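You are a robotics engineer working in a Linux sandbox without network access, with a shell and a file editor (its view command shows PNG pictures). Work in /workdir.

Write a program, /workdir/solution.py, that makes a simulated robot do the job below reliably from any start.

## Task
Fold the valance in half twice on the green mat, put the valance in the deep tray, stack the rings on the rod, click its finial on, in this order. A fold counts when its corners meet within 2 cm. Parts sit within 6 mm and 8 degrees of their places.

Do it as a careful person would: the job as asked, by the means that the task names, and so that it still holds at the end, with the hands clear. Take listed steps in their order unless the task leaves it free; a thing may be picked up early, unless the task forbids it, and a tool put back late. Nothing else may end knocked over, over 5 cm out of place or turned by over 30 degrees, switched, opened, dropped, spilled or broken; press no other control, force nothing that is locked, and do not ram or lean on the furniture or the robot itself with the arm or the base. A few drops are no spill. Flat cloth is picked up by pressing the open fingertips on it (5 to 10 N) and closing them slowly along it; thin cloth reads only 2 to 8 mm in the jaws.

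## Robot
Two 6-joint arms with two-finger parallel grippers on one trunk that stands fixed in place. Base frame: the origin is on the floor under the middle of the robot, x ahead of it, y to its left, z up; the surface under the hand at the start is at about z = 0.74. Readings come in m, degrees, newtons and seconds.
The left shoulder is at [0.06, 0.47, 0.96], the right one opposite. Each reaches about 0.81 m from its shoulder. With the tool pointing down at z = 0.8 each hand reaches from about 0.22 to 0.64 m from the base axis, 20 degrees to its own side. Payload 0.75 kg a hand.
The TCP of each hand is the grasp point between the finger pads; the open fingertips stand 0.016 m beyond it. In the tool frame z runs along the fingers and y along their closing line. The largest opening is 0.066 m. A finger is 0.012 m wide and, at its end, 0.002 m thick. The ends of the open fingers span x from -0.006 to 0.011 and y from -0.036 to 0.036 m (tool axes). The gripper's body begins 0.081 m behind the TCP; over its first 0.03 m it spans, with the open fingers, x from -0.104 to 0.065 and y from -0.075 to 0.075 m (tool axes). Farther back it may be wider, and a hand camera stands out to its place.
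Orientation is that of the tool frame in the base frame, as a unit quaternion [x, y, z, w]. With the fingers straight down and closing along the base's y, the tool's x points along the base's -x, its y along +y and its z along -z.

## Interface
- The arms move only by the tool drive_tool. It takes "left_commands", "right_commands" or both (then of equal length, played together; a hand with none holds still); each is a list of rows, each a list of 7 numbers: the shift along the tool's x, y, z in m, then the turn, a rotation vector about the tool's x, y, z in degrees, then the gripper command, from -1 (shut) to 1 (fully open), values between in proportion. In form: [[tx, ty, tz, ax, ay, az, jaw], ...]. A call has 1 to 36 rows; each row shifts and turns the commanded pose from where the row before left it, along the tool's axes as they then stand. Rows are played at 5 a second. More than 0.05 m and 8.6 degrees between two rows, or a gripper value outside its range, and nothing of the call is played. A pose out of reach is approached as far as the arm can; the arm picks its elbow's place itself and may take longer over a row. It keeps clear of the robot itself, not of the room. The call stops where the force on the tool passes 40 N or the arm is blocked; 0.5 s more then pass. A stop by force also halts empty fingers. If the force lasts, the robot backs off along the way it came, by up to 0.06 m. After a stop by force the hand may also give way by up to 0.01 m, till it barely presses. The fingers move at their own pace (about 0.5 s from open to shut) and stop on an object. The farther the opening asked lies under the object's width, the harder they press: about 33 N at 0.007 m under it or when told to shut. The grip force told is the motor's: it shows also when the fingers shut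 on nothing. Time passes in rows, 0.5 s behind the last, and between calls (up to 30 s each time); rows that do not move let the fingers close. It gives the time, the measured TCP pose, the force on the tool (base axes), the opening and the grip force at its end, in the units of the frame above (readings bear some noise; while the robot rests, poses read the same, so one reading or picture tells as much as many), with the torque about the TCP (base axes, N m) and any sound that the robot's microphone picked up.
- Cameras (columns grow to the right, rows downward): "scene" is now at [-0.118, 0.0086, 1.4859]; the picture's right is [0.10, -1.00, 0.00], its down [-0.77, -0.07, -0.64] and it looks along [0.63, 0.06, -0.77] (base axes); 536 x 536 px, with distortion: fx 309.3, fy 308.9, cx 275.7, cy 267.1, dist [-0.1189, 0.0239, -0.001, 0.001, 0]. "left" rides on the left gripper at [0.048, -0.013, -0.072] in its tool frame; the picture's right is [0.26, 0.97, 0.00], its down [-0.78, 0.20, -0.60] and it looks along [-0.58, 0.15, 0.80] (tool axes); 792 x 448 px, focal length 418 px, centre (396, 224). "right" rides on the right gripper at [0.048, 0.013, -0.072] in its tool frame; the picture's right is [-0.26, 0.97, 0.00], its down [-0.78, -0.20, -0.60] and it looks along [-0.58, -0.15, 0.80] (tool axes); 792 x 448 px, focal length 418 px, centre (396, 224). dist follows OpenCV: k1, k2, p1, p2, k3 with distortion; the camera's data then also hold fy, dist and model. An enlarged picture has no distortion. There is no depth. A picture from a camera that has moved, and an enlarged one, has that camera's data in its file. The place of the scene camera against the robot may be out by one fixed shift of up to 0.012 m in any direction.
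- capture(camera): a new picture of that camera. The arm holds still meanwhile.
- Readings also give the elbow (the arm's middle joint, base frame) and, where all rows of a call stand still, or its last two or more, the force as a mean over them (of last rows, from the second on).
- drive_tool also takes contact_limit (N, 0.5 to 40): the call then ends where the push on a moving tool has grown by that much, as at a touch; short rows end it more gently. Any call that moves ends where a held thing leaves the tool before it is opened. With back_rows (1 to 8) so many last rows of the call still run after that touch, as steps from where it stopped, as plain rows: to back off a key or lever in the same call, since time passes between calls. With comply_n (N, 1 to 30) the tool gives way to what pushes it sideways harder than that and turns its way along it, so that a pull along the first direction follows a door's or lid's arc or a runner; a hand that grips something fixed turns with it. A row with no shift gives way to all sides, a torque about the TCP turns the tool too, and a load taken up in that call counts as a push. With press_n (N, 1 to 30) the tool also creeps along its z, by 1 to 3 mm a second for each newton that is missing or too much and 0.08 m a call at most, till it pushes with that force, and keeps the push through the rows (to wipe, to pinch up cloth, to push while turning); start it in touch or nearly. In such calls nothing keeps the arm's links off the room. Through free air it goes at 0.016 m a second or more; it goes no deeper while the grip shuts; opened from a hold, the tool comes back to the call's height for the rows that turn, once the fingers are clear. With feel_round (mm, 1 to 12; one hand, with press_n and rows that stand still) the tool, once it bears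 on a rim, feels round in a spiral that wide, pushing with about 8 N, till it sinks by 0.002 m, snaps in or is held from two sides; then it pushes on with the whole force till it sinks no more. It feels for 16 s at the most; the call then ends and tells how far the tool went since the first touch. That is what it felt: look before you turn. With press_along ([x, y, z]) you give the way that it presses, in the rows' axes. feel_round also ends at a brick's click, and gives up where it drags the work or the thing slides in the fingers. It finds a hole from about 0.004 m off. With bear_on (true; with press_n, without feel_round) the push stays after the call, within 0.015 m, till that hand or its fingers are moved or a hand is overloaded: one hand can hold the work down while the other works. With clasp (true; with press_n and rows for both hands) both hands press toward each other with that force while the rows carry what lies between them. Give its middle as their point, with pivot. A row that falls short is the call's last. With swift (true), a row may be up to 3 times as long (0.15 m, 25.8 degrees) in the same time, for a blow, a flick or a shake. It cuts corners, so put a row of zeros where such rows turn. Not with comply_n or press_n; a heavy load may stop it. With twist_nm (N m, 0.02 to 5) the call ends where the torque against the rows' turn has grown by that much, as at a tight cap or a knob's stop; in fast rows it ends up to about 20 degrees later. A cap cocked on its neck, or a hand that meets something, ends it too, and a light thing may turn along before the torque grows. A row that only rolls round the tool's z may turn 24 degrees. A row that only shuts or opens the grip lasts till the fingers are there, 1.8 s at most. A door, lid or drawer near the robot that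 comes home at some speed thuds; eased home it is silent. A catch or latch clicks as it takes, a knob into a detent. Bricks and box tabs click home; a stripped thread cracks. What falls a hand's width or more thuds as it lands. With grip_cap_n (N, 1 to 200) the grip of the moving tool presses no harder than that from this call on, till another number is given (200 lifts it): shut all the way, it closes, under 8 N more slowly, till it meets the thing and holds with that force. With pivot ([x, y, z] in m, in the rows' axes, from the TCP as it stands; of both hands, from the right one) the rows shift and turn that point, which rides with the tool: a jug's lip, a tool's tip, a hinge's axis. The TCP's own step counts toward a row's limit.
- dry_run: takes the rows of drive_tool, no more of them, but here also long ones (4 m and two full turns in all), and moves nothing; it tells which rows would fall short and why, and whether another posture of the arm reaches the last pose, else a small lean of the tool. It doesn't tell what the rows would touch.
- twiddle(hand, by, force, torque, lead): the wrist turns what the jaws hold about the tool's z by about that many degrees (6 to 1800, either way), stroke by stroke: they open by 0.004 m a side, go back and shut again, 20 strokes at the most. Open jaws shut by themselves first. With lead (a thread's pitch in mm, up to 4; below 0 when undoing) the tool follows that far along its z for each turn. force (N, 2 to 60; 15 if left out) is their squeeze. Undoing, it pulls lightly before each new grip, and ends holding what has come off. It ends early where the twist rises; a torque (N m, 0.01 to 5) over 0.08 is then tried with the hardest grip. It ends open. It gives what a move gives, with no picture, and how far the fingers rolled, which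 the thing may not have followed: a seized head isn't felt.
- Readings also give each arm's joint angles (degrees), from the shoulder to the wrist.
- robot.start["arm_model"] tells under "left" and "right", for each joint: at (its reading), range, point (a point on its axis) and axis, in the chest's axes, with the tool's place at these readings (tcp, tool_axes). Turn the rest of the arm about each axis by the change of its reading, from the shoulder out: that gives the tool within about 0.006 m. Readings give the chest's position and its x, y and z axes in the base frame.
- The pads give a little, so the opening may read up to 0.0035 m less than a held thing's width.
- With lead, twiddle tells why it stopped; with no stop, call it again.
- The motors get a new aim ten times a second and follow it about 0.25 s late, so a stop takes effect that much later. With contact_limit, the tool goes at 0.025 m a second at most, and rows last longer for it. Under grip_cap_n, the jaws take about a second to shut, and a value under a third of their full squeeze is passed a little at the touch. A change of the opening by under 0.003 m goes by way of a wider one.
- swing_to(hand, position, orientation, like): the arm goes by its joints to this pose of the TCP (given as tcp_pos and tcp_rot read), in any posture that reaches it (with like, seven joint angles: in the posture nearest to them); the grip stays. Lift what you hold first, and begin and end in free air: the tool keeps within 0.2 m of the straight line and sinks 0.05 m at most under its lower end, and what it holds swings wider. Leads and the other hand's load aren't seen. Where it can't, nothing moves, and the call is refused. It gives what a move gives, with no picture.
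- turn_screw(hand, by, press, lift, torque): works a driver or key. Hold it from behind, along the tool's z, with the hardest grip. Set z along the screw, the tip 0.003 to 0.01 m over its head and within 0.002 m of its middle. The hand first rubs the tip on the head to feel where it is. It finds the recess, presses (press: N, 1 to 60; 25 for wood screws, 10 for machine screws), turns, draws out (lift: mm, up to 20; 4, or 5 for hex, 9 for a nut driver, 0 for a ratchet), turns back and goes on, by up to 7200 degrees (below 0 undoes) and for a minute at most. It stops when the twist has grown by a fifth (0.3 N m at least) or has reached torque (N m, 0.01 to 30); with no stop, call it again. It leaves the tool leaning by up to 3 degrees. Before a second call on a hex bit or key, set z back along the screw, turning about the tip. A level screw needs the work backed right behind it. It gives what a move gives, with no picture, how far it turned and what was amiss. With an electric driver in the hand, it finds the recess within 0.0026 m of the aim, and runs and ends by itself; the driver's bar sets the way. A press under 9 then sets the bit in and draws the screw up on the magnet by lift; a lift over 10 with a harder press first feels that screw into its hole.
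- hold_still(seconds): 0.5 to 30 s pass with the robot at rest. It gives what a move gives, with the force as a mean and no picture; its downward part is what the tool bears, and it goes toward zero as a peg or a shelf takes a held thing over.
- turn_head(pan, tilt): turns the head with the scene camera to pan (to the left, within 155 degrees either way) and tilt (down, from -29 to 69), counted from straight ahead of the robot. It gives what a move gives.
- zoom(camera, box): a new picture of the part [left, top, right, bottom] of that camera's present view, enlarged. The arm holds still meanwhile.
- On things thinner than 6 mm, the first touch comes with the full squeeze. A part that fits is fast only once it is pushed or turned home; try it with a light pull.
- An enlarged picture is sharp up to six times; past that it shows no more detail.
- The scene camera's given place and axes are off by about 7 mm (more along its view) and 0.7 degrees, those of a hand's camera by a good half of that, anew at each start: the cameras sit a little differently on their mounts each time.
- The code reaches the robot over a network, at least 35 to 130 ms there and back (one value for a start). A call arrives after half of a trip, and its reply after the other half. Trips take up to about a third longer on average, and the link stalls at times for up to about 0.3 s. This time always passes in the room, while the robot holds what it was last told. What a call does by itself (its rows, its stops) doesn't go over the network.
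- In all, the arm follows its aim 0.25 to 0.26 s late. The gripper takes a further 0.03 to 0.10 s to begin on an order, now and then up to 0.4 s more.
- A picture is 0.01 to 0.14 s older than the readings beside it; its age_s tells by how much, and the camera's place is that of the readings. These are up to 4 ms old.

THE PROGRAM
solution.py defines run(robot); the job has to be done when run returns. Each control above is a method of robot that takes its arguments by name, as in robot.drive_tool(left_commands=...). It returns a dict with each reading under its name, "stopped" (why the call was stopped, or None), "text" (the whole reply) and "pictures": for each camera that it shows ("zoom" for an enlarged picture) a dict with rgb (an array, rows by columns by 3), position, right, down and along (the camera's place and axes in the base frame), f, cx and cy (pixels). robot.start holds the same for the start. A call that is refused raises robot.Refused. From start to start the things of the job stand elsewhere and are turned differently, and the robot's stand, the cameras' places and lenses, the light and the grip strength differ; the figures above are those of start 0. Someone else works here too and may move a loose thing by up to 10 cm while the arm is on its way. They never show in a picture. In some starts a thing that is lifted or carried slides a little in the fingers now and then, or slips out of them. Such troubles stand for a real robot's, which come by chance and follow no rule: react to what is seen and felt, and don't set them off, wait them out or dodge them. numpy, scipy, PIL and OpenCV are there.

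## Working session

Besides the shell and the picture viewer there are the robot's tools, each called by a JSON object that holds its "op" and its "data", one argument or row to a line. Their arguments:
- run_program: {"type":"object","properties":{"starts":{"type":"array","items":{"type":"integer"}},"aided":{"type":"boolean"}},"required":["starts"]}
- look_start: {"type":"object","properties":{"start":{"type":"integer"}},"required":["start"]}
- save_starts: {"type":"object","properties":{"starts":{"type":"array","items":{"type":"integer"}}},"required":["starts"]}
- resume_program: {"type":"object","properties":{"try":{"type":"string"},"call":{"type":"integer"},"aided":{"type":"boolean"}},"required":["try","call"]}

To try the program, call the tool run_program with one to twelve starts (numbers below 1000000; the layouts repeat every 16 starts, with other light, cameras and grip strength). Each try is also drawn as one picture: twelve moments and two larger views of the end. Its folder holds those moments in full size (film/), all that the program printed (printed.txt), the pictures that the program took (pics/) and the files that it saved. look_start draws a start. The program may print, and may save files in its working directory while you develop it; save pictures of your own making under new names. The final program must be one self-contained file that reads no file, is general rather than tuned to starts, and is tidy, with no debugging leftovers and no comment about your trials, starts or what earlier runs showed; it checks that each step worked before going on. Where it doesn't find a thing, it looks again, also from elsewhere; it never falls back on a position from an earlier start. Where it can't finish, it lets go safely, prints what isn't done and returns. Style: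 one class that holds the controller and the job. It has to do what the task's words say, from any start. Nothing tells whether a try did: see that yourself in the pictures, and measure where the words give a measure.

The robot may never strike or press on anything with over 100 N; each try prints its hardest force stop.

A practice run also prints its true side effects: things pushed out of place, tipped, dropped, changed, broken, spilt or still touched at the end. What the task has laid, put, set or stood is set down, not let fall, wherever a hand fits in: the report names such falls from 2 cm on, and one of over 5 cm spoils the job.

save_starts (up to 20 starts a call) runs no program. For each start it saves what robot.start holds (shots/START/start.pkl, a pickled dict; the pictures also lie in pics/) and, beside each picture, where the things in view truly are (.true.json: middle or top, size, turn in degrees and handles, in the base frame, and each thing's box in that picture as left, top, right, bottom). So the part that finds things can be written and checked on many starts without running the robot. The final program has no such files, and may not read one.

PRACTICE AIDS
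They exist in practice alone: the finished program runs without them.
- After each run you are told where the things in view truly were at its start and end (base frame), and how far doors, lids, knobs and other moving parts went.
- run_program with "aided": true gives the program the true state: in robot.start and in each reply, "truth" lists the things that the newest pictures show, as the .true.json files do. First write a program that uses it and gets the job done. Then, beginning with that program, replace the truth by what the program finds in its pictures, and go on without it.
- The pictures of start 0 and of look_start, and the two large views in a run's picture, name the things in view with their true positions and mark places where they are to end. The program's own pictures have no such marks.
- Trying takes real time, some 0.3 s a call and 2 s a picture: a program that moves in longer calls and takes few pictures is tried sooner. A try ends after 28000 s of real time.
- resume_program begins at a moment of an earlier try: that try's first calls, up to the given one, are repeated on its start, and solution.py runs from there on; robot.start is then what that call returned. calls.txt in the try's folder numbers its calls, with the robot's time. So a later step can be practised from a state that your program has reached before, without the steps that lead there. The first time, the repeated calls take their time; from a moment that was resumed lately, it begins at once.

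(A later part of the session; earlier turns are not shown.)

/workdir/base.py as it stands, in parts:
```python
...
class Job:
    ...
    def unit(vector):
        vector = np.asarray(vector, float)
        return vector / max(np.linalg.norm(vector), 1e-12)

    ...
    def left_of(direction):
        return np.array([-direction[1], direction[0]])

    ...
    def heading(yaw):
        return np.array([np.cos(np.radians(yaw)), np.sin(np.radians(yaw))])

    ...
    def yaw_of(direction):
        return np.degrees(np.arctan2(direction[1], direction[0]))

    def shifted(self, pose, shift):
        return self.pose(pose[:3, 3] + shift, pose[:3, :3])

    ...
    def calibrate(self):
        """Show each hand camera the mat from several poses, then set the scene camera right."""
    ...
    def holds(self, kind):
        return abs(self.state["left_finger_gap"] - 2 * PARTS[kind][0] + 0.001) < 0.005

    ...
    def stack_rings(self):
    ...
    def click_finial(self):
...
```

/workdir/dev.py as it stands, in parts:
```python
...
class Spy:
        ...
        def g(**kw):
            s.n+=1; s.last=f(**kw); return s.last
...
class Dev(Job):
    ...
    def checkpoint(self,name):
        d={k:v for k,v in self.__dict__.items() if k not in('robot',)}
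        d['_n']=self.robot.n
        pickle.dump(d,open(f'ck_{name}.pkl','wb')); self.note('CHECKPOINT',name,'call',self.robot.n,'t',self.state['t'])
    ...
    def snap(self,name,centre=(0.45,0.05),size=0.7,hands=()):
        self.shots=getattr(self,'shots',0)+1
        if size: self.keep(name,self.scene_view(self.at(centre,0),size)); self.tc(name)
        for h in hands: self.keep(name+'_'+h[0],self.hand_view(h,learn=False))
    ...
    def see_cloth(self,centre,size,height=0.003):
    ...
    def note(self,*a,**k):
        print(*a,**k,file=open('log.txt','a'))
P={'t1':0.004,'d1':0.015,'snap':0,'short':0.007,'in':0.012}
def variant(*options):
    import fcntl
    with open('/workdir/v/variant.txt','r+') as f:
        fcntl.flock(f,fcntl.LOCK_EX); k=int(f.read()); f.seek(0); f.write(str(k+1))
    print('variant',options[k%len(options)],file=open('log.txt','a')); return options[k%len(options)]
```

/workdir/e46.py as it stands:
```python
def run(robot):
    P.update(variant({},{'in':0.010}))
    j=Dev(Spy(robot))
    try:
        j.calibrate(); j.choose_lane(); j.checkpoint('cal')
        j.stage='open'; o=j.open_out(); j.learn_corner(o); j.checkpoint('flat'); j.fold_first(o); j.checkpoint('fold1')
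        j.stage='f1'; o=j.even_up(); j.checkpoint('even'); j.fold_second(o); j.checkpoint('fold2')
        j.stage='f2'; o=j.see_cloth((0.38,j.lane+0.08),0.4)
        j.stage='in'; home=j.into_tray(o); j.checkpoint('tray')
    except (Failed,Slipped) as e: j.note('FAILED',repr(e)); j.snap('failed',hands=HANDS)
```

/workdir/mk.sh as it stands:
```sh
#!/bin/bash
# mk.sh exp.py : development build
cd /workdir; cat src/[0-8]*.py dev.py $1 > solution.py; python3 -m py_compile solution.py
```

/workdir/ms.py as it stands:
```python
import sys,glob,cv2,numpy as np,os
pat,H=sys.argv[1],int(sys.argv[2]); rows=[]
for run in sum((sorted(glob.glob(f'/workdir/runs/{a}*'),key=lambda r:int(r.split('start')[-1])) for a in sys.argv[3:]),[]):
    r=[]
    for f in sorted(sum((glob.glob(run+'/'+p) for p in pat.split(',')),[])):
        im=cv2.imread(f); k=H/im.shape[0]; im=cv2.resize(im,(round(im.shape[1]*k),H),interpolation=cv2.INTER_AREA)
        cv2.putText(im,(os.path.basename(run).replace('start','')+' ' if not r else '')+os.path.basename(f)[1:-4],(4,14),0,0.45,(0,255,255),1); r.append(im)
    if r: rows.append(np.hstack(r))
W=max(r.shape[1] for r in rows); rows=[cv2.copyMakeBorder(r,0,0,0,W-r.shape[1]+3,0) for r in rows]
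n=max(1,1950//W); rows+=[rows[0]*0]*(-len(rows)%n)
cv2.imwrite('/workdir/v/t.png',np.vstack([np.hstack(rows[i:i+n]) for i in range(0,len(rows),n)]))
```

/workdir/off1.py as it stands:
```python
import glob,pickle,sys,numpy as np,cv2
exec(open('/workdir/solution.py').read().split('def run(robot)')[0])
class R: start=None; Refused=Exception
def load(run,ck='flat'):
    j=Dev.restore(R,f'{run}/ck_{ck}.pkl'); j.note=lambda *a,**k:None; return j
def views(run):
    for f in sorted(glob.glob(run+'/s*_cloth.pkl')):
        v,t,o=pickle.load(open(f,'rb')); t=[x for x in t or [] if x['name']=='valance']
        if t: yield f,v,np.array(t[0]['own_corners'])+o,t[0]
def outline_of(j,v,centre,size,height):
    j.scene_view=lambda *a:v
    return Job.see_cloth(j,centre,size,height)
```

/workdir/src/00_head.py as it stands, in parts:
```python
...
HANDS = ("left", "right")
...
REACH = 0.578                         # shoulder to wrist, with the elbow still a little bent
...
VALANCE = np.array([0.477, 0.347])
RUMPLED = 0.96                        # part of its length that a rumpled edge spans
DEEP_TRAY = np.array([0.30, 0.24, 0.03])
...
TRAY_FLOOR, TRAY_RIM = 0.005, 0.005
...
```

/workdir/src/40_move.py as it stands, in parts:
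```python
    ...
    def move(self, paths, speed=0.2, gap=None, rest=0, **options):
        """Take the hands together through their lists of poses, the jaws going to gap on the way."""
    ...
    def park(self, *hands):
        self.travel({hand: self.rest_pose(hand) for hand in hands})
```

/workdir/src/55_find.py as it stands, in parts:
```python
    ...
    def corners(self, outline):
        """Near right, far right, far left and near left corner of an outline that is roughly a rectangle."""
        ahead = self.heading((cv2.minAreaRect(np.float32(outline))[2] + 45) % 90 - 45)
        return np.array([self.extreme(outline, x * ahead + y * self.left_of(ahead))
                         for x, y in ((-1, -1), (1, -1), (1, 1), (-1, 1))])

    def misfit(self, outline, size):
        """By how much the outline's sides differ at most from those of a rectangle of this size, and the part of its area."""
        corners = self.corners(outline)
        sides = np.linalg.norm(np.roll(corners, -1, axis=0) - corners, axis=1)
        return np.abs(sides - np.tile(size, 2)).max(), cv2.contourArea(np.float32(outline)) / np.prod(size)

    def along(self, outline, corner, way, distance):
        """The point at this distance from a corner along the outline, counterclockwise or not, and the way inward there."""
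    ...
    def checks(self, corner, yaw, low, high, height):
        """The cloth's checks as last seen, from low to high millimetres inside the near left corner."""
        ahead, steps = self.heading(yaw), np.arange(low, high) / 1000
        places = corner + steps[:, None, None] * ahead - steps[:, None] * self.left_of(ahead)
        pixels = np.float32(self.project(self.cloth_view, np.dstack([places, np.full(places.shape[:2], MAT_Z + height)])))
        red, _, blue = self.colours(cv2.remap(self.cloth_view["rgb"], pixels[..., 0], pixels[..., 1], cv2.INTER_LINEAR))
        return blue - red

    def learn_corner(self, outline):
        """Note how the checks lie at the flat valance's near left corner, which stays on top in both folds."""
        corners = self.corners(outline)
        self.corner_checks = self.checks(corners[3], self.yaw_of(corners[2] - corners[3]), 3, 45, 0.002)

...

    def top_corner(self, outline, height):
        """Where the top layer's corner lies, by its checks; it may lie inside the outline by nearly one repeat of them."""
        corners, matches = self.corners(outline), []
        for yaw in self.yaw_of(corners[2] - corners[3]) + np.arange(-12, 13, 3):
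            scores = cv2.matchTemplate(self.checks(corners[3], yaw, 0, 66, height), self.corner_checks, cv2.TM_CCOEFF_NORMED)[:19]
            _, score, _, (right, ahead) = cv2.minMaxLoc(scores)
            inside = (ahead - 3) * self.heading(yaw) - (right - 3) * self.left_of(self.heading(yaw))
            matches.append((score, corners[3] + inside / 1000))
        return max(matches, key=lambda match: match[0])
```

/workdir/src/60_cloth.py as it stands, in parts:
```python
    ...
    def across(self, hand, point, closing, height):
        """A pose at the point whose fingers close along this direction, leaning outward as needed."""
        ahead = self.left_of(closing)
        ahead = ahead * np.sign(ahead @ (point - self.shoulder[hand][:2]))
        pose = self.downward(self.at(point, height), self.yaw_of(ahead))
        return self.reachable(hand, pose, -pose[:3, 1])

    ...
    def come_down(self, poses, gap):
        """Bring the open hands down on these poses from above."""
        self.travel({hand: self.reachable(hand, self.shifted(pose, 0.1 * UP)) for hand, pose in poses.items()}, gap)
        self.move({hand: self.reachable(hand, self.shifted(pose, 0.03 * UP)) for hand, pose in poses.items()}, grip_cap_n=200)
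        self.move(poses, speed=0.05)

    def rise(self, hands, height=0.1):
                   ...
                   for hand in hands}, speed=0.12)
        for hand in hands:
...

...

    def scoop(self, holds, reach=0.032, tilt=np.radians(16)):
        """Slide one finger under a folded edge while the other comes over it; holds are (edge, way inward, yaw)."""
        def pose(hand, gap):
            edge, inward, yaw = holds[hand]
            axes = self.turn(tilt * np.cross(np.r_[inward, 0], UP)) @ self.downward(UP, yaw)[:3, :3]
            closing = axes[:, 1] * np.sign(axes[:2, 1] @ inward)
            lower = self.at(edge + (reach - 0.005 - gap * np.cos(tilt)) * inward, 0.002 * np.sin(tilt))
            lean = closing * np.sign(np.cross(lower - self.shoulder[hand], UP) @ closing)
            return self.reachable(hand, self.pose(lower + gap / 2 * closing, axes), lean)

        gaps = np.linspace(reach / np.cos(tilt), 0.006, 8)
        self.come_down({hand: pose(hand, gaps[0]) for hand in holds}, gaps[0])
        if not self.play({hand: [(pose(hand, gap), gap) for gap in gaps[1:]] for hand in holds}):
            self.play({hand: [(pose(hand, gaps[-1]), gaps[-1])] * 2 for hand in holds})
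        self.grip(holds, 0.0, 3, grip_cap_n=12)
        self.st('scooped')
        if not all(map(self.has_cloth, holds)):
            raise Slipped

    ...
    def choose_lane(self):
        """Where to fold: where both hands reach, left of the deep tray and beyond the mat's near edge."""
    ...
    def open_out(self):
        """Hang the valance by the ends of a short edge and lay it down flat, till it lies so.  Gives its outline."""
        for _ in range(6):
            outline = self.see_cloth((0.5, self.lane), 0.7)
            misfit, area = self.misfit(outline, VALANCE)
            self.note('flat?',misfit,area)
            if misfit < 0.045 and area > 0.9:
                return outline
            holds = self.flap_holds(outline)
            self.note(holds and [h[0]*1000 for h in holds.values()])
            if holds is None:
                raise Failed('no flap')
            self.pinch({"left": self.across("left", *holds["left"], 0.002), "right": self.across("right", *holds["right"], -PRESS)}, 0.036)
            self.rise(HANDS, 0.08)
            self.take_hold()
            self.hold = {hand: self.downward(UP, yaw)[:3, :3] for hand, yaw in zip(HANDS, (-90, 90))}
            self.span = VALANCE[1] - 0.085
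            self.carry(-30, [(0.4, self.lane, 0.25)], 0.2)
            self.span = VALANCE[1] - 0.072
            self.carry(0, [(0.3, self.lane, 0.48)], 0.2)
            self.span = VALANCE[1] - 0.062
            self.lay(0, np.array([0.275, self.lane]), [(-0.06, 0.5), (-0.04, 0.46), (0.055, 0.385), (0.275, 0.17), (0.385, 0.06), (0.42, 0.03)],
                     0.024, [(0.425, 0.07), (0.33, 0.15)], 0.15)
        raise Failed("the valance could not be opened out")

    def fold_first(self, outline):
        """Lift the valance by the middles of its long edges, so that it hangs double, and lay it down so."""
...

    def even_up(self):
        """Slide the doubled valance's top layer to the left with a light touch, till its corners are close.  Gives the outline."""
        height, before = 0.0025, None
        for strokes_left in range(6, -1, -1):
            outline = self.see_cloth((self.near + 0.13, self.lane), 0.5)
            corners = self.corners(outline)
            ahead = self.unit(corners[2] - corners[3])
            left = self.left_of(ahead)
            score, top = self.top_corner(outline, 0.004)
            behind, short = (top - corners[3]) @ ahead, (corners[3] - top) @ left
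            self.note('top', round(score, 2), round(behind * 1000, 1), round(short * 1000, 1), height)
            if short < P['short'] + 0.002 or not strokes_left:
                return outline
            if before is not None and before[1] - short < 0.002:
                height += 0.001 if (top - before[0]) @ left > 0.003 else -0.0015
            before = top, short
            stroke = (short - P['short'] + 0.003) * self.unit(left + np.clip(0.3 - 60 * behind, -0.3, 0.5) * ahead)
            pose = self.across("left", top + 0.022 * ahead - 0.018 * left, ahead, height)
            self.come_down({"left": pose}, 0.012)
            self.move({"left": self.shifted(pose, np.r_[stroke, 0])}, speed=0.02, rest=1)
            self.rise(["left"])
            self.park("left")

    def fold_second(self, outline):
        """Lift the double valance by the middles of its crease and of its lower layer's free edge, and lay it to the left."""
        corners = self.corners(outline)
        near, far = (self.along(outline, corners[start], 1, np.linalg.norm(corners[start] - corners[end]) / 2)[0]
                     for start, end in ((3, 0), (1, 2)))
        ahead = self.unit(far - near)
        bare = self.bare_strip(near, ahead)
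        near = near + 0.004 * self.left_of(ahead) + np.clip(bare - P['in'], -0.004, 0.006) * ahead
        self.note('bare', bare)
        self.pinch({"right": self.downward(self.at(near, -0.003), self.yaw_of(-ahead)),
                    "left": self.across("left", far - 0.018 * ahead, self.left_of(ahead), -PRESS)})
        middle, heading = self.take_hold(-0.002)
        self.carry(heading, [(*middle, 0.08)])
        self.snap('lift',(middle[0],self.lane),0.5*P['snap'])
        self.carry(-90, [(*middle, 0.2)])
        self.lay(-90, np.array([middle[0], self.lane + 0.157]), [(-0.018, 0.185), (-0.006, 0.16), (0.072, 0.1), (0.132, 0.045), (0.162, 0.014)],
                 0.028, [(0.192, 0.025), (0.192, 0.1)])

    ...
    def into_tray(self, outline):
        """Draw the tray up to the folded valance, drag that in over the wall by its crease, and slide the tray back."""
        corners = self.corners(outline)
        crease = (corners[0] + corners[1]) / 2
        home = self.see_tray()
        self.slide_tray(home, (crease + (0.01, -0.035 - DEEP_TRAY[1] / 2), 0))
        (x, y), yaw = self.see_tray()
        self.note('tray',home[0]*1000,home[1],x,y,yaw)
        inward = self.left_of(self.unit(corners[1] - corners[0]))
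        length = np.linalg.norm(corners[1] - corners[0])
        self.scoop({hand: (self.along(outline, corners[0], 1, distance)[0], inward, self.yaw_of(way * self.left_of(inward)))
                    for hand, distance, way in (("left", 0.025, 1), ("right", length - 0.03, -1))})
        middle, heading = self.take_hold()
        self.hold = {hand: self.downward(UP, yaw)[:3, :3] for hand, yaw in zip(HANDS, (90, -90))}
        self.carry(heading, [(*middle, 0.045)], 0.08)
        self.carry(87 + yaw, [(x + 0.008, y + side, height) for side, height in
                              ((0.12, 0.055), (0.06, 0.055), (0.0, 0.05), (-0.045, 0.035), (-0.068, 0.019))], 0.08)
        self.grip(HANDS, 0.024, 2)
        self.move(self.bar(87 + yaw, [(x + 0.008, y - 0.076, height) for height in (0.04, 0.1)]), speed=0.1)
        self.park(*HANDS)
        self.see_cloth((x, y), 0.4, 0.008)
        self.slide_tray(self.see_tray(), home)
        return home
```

```bash
cd /workdir; cat > t2.py <<'E'
exec(open('off1.py').read())
for run in sorted(glob.glob('runs/068*')):
    j=load(run,'fold2'); out=[run[-2:],round(j.near,3),round(j.lane,3)]
    f,v,c,t=[x for x in views(run) if x[3]['lies_open']<0.35][0]
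    outline=outline_of(j,v,np.array(t['centre'][:2]),0.4,0.003); corners=j.corners(outline); self=j
    inward = self.left_of(self.unit(corners[1] - corners[0])); length = np.linalg.norm(corners[1] - corners[0])
    class X(Exception): pass
    j.come_down=lambda *a:None
    def play(steps):
        w={}
        for h,s in steps.items():
            p=s[-1][0]; w[h]=p[:3,3]-(j.links[h][2]+0.016)*p[:3,2]; out.extend([h[0],(p[:2,3]*1000).round(),np.degrees(np.arcsin(-p[:2,2])).round()])
        out.append(round(np.linalg.norm(w['left']-w['right'])*1000)); raise X
    j.play=play
    try: self.scoop({hand: (self.along(outline, corners[0], 1, distance)[0], inward, self.yaw_of(way * self.left_of(inward))) for hand, distance, way in (("left", 0.025, 1), ("right", length - 0.03, -1))})
    except X: pass
    print(*out)
print(j.links)
E
python3 t2.py
```

```text
t0 0.25 0.035 l [289.  43.] [  0. -16.] r [479.  41.] [-17. -15.] 127
t1 0.25 0.035 l [292.  38.] [  0. -16.] r [472.  43.] [-16. -16.] 121
10 0.25 0.049 l [292.  53.] [  0. -16.] r [479.  59.] [-25. -15.] 99
11 0.25 0.035 l [290.  42.] [ -0. -16.] r [475.  42.] [-16. -15.] 125
13 0.25 0.035 l [297.  39.] [  0. -16.] r [474.  42.] [-16. -16.] 118
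14 0.25 0.035 l [292.  44.] [ -0. -16.] r [477.  43.] [-17. -15.] 122
15 0.25 0.035 l [300.  34.] [  1. -16.] r [474.  42.] [-15. -16.] 114
t3 0.25 0.035 l [289.  42.] [  1. -16.] r [473.  47.] [-16. -16.] 121
t4 0.25 0.035 l [290.  39.] [  0. -16.] r [476.  40.] [-16. -16.] 127
t6 0.267 0.049 l [305.  57.] [ -0. -16.] r [496.  55.] [-30. -14.] 88
t7 0.271 0.035 l [308.  43.] [ -0. -16.] r [489.  43.] [-21. -15.] 105
t9 0.25 0.035 l [292.  43.] [ -0. -16.] r [474.  43.] [-16. -15.] 122
{'left': array([0.3, 0.3, 0.2]), 'right': array([0.3, 0.3, 0.2])}
```

```bash
cd /workdir; python3 - <<'E'
s=open('src/55_find.py').read()
a=s.index("    def top_corner")
s=s[:a]+'''    def top_corner(self, outline, size, height):
        """Find the top layer's near left corner by its checks; its size tells one repeat of them from the next.

        Gives the likeness, the place, the ways inward from the near and left edges, and how far inside those it lies.
        """
        corners = self.corners(outline)
        yaw = self.yaw_of(corners[2] - corners[3])
        ways = np.array([self.heading(yaw), self.heading(yaw - 90)])
        bound = (outline[np.linalg.norm(outline - corners[3], axis=1) < 0.022] @ ways.T).min(axis=0) @ ways
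        expected = (np.diag(ways @ corners[[2, 0]].T) - size) @ ways
        steps, matches = np.stack(np.mgrid[-3:28, -3:28], axis=-1).reshape(-1, 2) / 1000, []
        for own in yaw + np.arange(-12, 13, 3):
            scores = cv2.matchTemplate(self.checks(bound, own, 0, 72, height), self.corner_checks, cv2.TM_CCOEFF_NORMED).ravel()
            places = bound + steps @ np.array([self.heading(own), self.heading(own - 90)])
            ranks = scores - 3 * np.linalg.norm(places - expected, axis=1)
            matches.append((ranks.max(), scores[ranks.argmax()], places[ranks.argmax()]))
        _, score, place = max(matches, key=lambda match: match[0])
        return score, place, ways, ways @ (place - bound)
'''
open('src/55_find.py','w').write(s)
E
./mk.sh e46.py; cat > t3.py <<'E'
exec(open('off1.py').read())
for run in sorted(glob.glob('runs/068*')):
    j=load(run); out=[run[-2:]]
    for f,v,c,t in views(run):
        if t['lies_open']>0.55: continue
        floor=0.005*(c[0,2]>0.744); two=t['lies_open']>0.4
        o=outline_of(j,v,np.array(t['centre'][:2]),0.5 if two else 0.4,floor+0.003)
        s,p,w,ins=j.top_corner(o,(0.24,0.349) if two else (0.235,0.167),0.004 if two else floor+0.008)
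        out.append(f"|{s:.2f} {((p-c[3,:2])*1000).round().astype(int).tolist()} {(ins*1000).round().astype(int).tolist()}".replace(', ',',')+(f" {j.misfit(o,(0.243,0.355) if two else (0.243,0.172))[0]*1000:.0f}"))
    print(*out)
E
python3 t3.py; python3 ms.py 's0[1-3]_cloth.png' 240 068 053_start8
```

```text
t0 |0.99 [0,0] [4,16] 9 |0.99 [0,0] [9,7] 5 |0.99 [0,-1] [14,4] 3 |0.98 [1,0] [17,14] 13
t1 |0.98 [0,0] [4,17] 13 |0.99 [0,-1] [5,8] 6 |0.98 [0,-2] [16,5] 8 |0.98 [0,-1] [16,5] 9
10 |0.99 [1,0] [3,13] 7 |0.98 [0,-2] [3,11] 7 |0.98 [1,-2] [3,8] 6 |0.98 [2,0] [5,3] 5 |0.98 [1,-2] [11,5] 4 |0.99 [1,-1] [21,6] 14
11 |0.99 [0,0] [6,16] 12 |0.99 [0,1] [6,10] 8 |0.99 [1,0] [9,4] 4 |0.99 [1,-1] [18,4] 3 |0.98 [0,-1] [24,7] 19
13 |0.77 [6,3] [-1,16] 20 |0.99 [-1,-1] [2,13] 6 |0.99 [0,-1] [3,8] 6 |0.98 [0,-1] [21,4] 11 |0.98 [0,0] [22,4] 14
14 |0.98 [0,1] [2,20] 15 |0.98 [0,0] [3,18] 14 |0.97 [0,-1] [7,10] 7 |0.98 [0,0] [4,10] 8 |0.85 [3,1] [19,2] 11 |0.96 [1,-1] [23,11] 12
15 |0.98 [1,0] [4,15] 10 |0.98 [1,0] [4,13] 8 |0.98 [1,0] [4,9] 8 |0.98 [1,0] [4,9] 8 |0.98 [1,0] [5,9] 9 |0.98 [2,0] [5,9] 8 |0.99 [2,1] [10,15] 14 |0.98 [1,1] [9,13] 10
t3 |0.99 [1,-1] [8,14] 8 |0.99 [1,-1] [9,7] 6 |0.98 [2,0] [17,4] 8 |0.99 [1,-1] [19,6] 8
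t4 |1.00 [0,-1] [4,14] 8 |0.99 [0,-1] [8,6] 7 |0.98 [1,-1] [18,5] 3 |0.98 [0,0] [21,2] 14
t6 |0.99 [0,0] [4,15] 7 |0.99 [0,-1] [6,9] 5 |0.98 [1,0] [7,11] 3 |0.98 [2,-1] [8,19] 17
t7 |0.99 [2,-1] [7,10] 6 |0.99 [2,-1] [9,8] 7 |0.98 [1,-1] [23,5] 7 |0.97 [3,0] [26,5] 17
t9 |0.99 [1,-1] [3,14] 8 |0.99 [0,-1] [3,8] 5 |0.99 [1,0] [20,4] 6 |0.99 [1,-1] [22,6] 20
```

View /workdir/v/t.png

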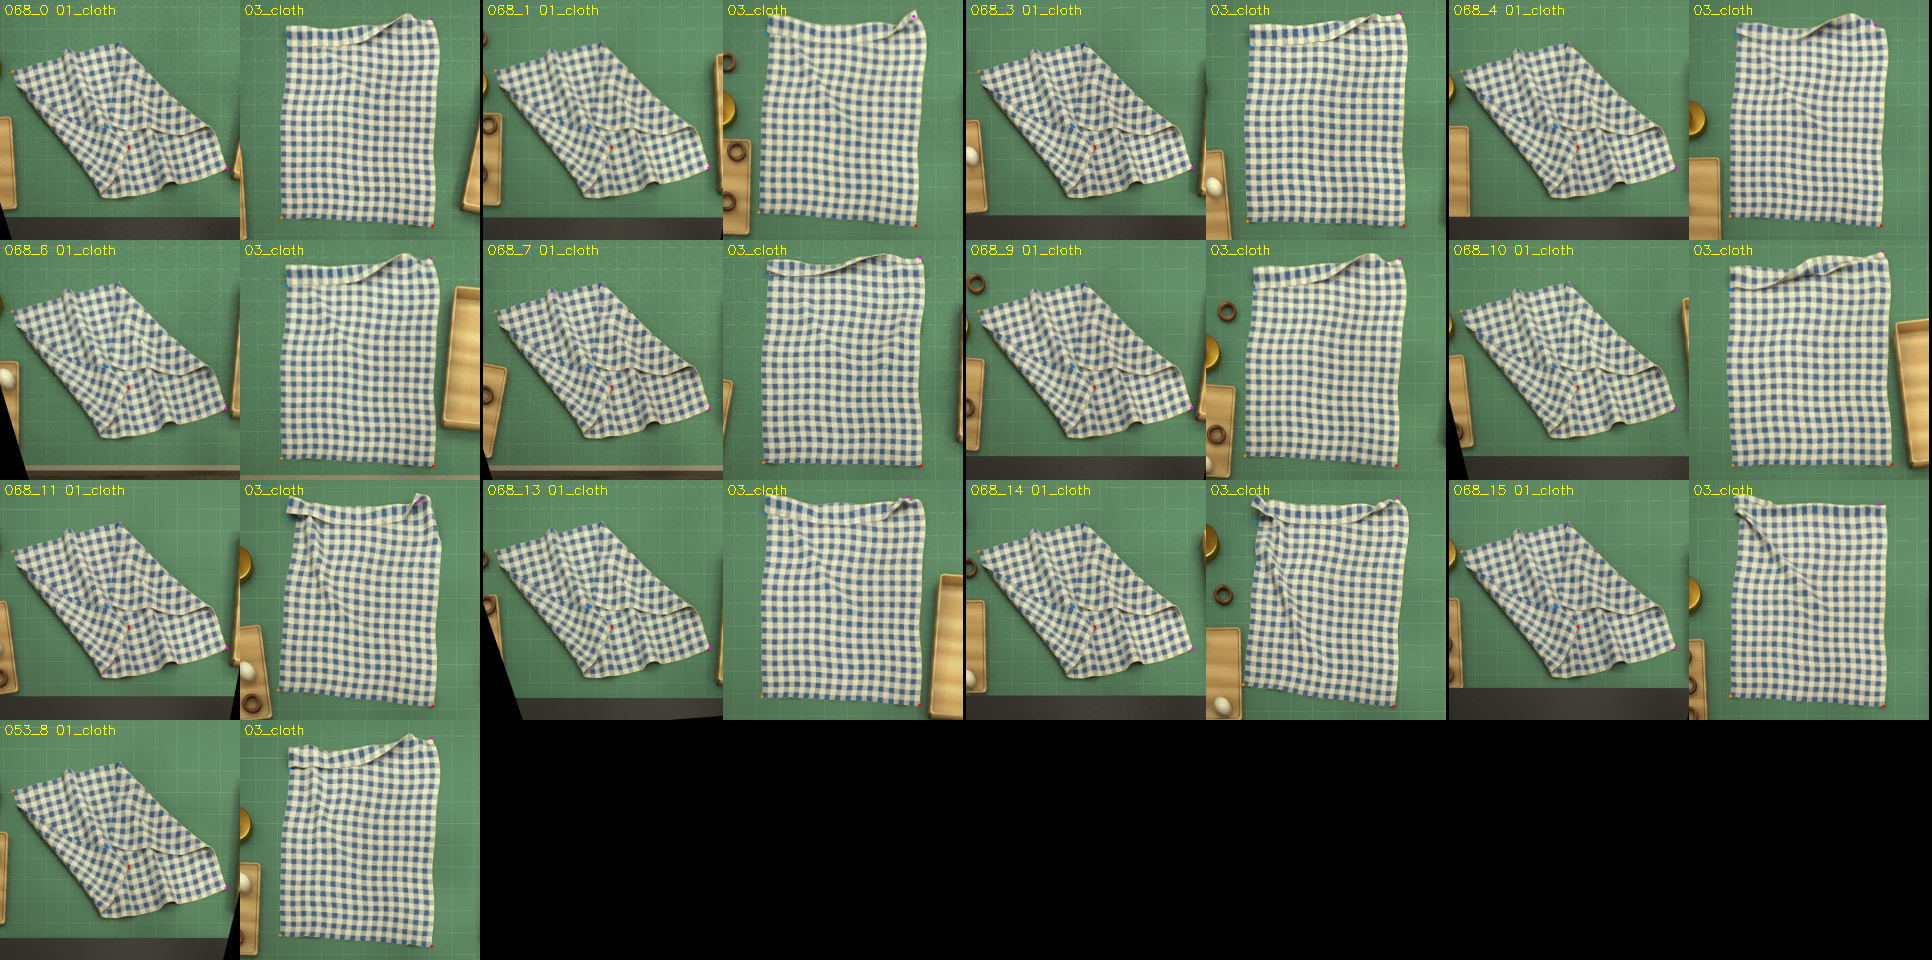

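```bash
cd /workdir; python3 - <<'E'
s=open('src/60_cloth.py').read()
a=s.index("    def even_up"); b=s.index("    def fold_second")
s=s[:a]+'''    def dress(self, hand, centre, floor, folds):
        """Draw the top layer outward with a light touch, till its corner lies close to those under it.  Gives the outline."""
        size, aim, veer, touch = DRESSING[folds]
        height, before = floor + touch, None
        for strokes_left in range(7, -1, -1):
            outline = self.see_cloth(centre, size.max() + 0.16, floor + 0.003)
            score, top, ways, inside = self.top_corner(outline, size, floor + touch + 0.002)
            excess = np.maximum(inside - aim, 0)
            length = np.linalg.norm(excess)
            self.note('top', folds, round(score, 2), inside * 1000, round(height - floor, 4))
            if length < 0.0025 or not strokes_left:
                return outline
            if before is not None and before[1] - length < 0.0015:
                height += 0.001 if np.linalg.norm(top - before[0]) > 0.004 else -0.0015 * (height > floor + touch - 0.003)
            before = top, length
            stroke = np.clip(1.2 * length + 0.003, 0.007, 0.014) * self.unit(veer * excess[1] * ways[0] - excess @ ways)
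            pose = self.across(hand, top + (0.026, 0.02) @ ways, ways[1], height)
            self.come_down({hand: pose}, 0.012)
            self.move({hand: self.shifted(pose, np.r_[stroke, 0])}, speed=0.02, rest=1)
            self.rise([hand])
            self.park(hand)

'''+s[b:]
s=s.replace("""(0.132, 0.045), (0.162, 0.014)],
                 0.028, [(0.192, 0.025), (0.192, 0.1)])""","""(0.132, 0.045), (0.162, 0.014), (0.162+P['d2'], 0.012)],
                 0.028, [(0.192+P['d2'], 0.025), (0.192+P['d2'], 0.1)])""").replace("self.lane + 0.157])","self.lane + 0.157+P['d2']/2])")
s=s.replace("def scoop(self, holds, reach=0.032, tilt=np.radians(16)):","def scoop(self, holds, reach=0.032):")
s=s.replace("""            edge, inward, yaw = holds[hand]
""","""            edge, inward, yaw = holds[hand]
            tilt = np.radians(16 if hand == "left" else 23)
""").replace("gaps = np.linspace(reach / np.cos(tilt), 0.006, 8)","gaps = np.linspace(reach + 0.002, 0.006, 8)")
s=s.replace("(0.01, -0.035 - DEEP_TRAY[1] / 2)","(0.01, -0.039 - DEEP_TRAY[1] / 2)").replace('(("left", 0.025, 1), ("right", length - 0.03, -1))','(("left", 0.022, 1), ("right", length - 0.026, -1))')
s=s.replace("        self.see_cloth((x, y), 0.4, 0.008)\n",'        self.dress("right", (x, y), TRAY_FLOOR, 2)\n')
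s=s.replace("if misfit < 0.045 and area > 0.9:","if misfit < 0.075 and area > 0.85:")
s=s.replace("np.clip(bare - P['in'], -0.004, 0.006)","np.clip(bare - 0.011, -0.004, 0.006)")
open('src/60_cloth.py','w').write(s)
s=open('src/00_head.py').read()
s=s.replace("RUMPLED =",'''DRESSING = {1: (np.array([0.24, 0.349]), (0.012, 0.007), 0.6, 0.0025),   # by number of folds: top layer's size, how far inside
            2: (np.array([0.235, 0.167]), (0.009, 0.009), 0.0, 0.006)}   # its corner may lie, veer ahead, fingertips' height
RUMPLED =''')
open('src/00_head.py','w').write(s)
s=open('dev.py').read()
s=s.replace("'short':0.007,'in':0.012","'d2':0.012")
open('dev.py','w').write(s)
E
cat > e48.py <<'E'
def run(robot):
    P.update(variant({},{'d2':0.002}))
    j=Dev(Spy(robot))
    try:
        j.calibrate(); j.choose_lane(); j.checkpoint('cal')
        j.stage='open'; o=j.open_out(); j.learn_corner(o); j.checkpoint('flat'); j.fold_first(o); j.checkpoint('fold1')
        j.stage='f1'; o=j.dress('left',(j.near+0.13,j.lane),0,1); j.checkpoint('even'); j.fold_second(o); j.checkpoint('fold2')
        j.stage='f2'; o=j.dress('left',(j.near+0.13,j.lane+0.08),0,2); j.checkpoint('dressed')
        j.stage='in'; home=j.into_tray(o); j.checkpoint('tray')
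        j.stack_rings(); j.checkpoint('rings'); j.click_finial(); j.note('DONE')
    except (Failed,Slipped) as e: j.note('FAILED',repr(e)); j.snap('failed',hands=HANDS)
E
./mk.sh e48.py; echo -n 0 > v/variant.txt
cat > seq.py <<'E'
import glob,sys,re,ast,numpy as np
for run in sum((sorted(glob.glob(f'/workdir/runs/{a}*'),key=lambda r:int(r.split('start')[-1])) for a in sys.argv[1:]),[]):
    L=open(run+'/log.txt').read().split('\n'); out=[run.split('/')[-1].replace('start','')]; last=None; fin={}
    for l in L:
        if l.startswith('variant'): out.append(re.sub(r"[{}' ]|0\.0+(?=[1-9])",'',l[8:]))
        if l.startswith('scooped'): out.append('sc'+'/'.join(re.findall(r'\], \S+, (\S+),',l)))
        if l.startswith('bare'): out.append('b'+l[9:])
        if l.startswith(('FAILED','DONE','SLIP')): out.append(l)
        m=re.match(r'TRUTH (\w+) (\[\[.*\]\]) top (\S+) open (\S+) gaps (.*)',l)
        if m and m[1] in('open','f1','f2','in'):
            c=np.array(ast.literal_eval(m[2])); g=ast.literal_eval(m[5])
            if m[1]!=last: out.append('| '+m[1]); last=m[1]
            out.append(m[4] if m[1]=='open' else max(g[:2]) if m[1]=='f1' else f"{max(g)}{['AB','CD','AC','AD','BC','BD'][int(np.argmax(g))]}")
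    p=open(run+'/printed.txt').read()
    if 'Traceback' in p: out.append(p.strip().split('\n')[-1])
    if 'OUT OF REACH' in p: out.append('OOR')
    print(*out)
E
```

```text
(no output)
```

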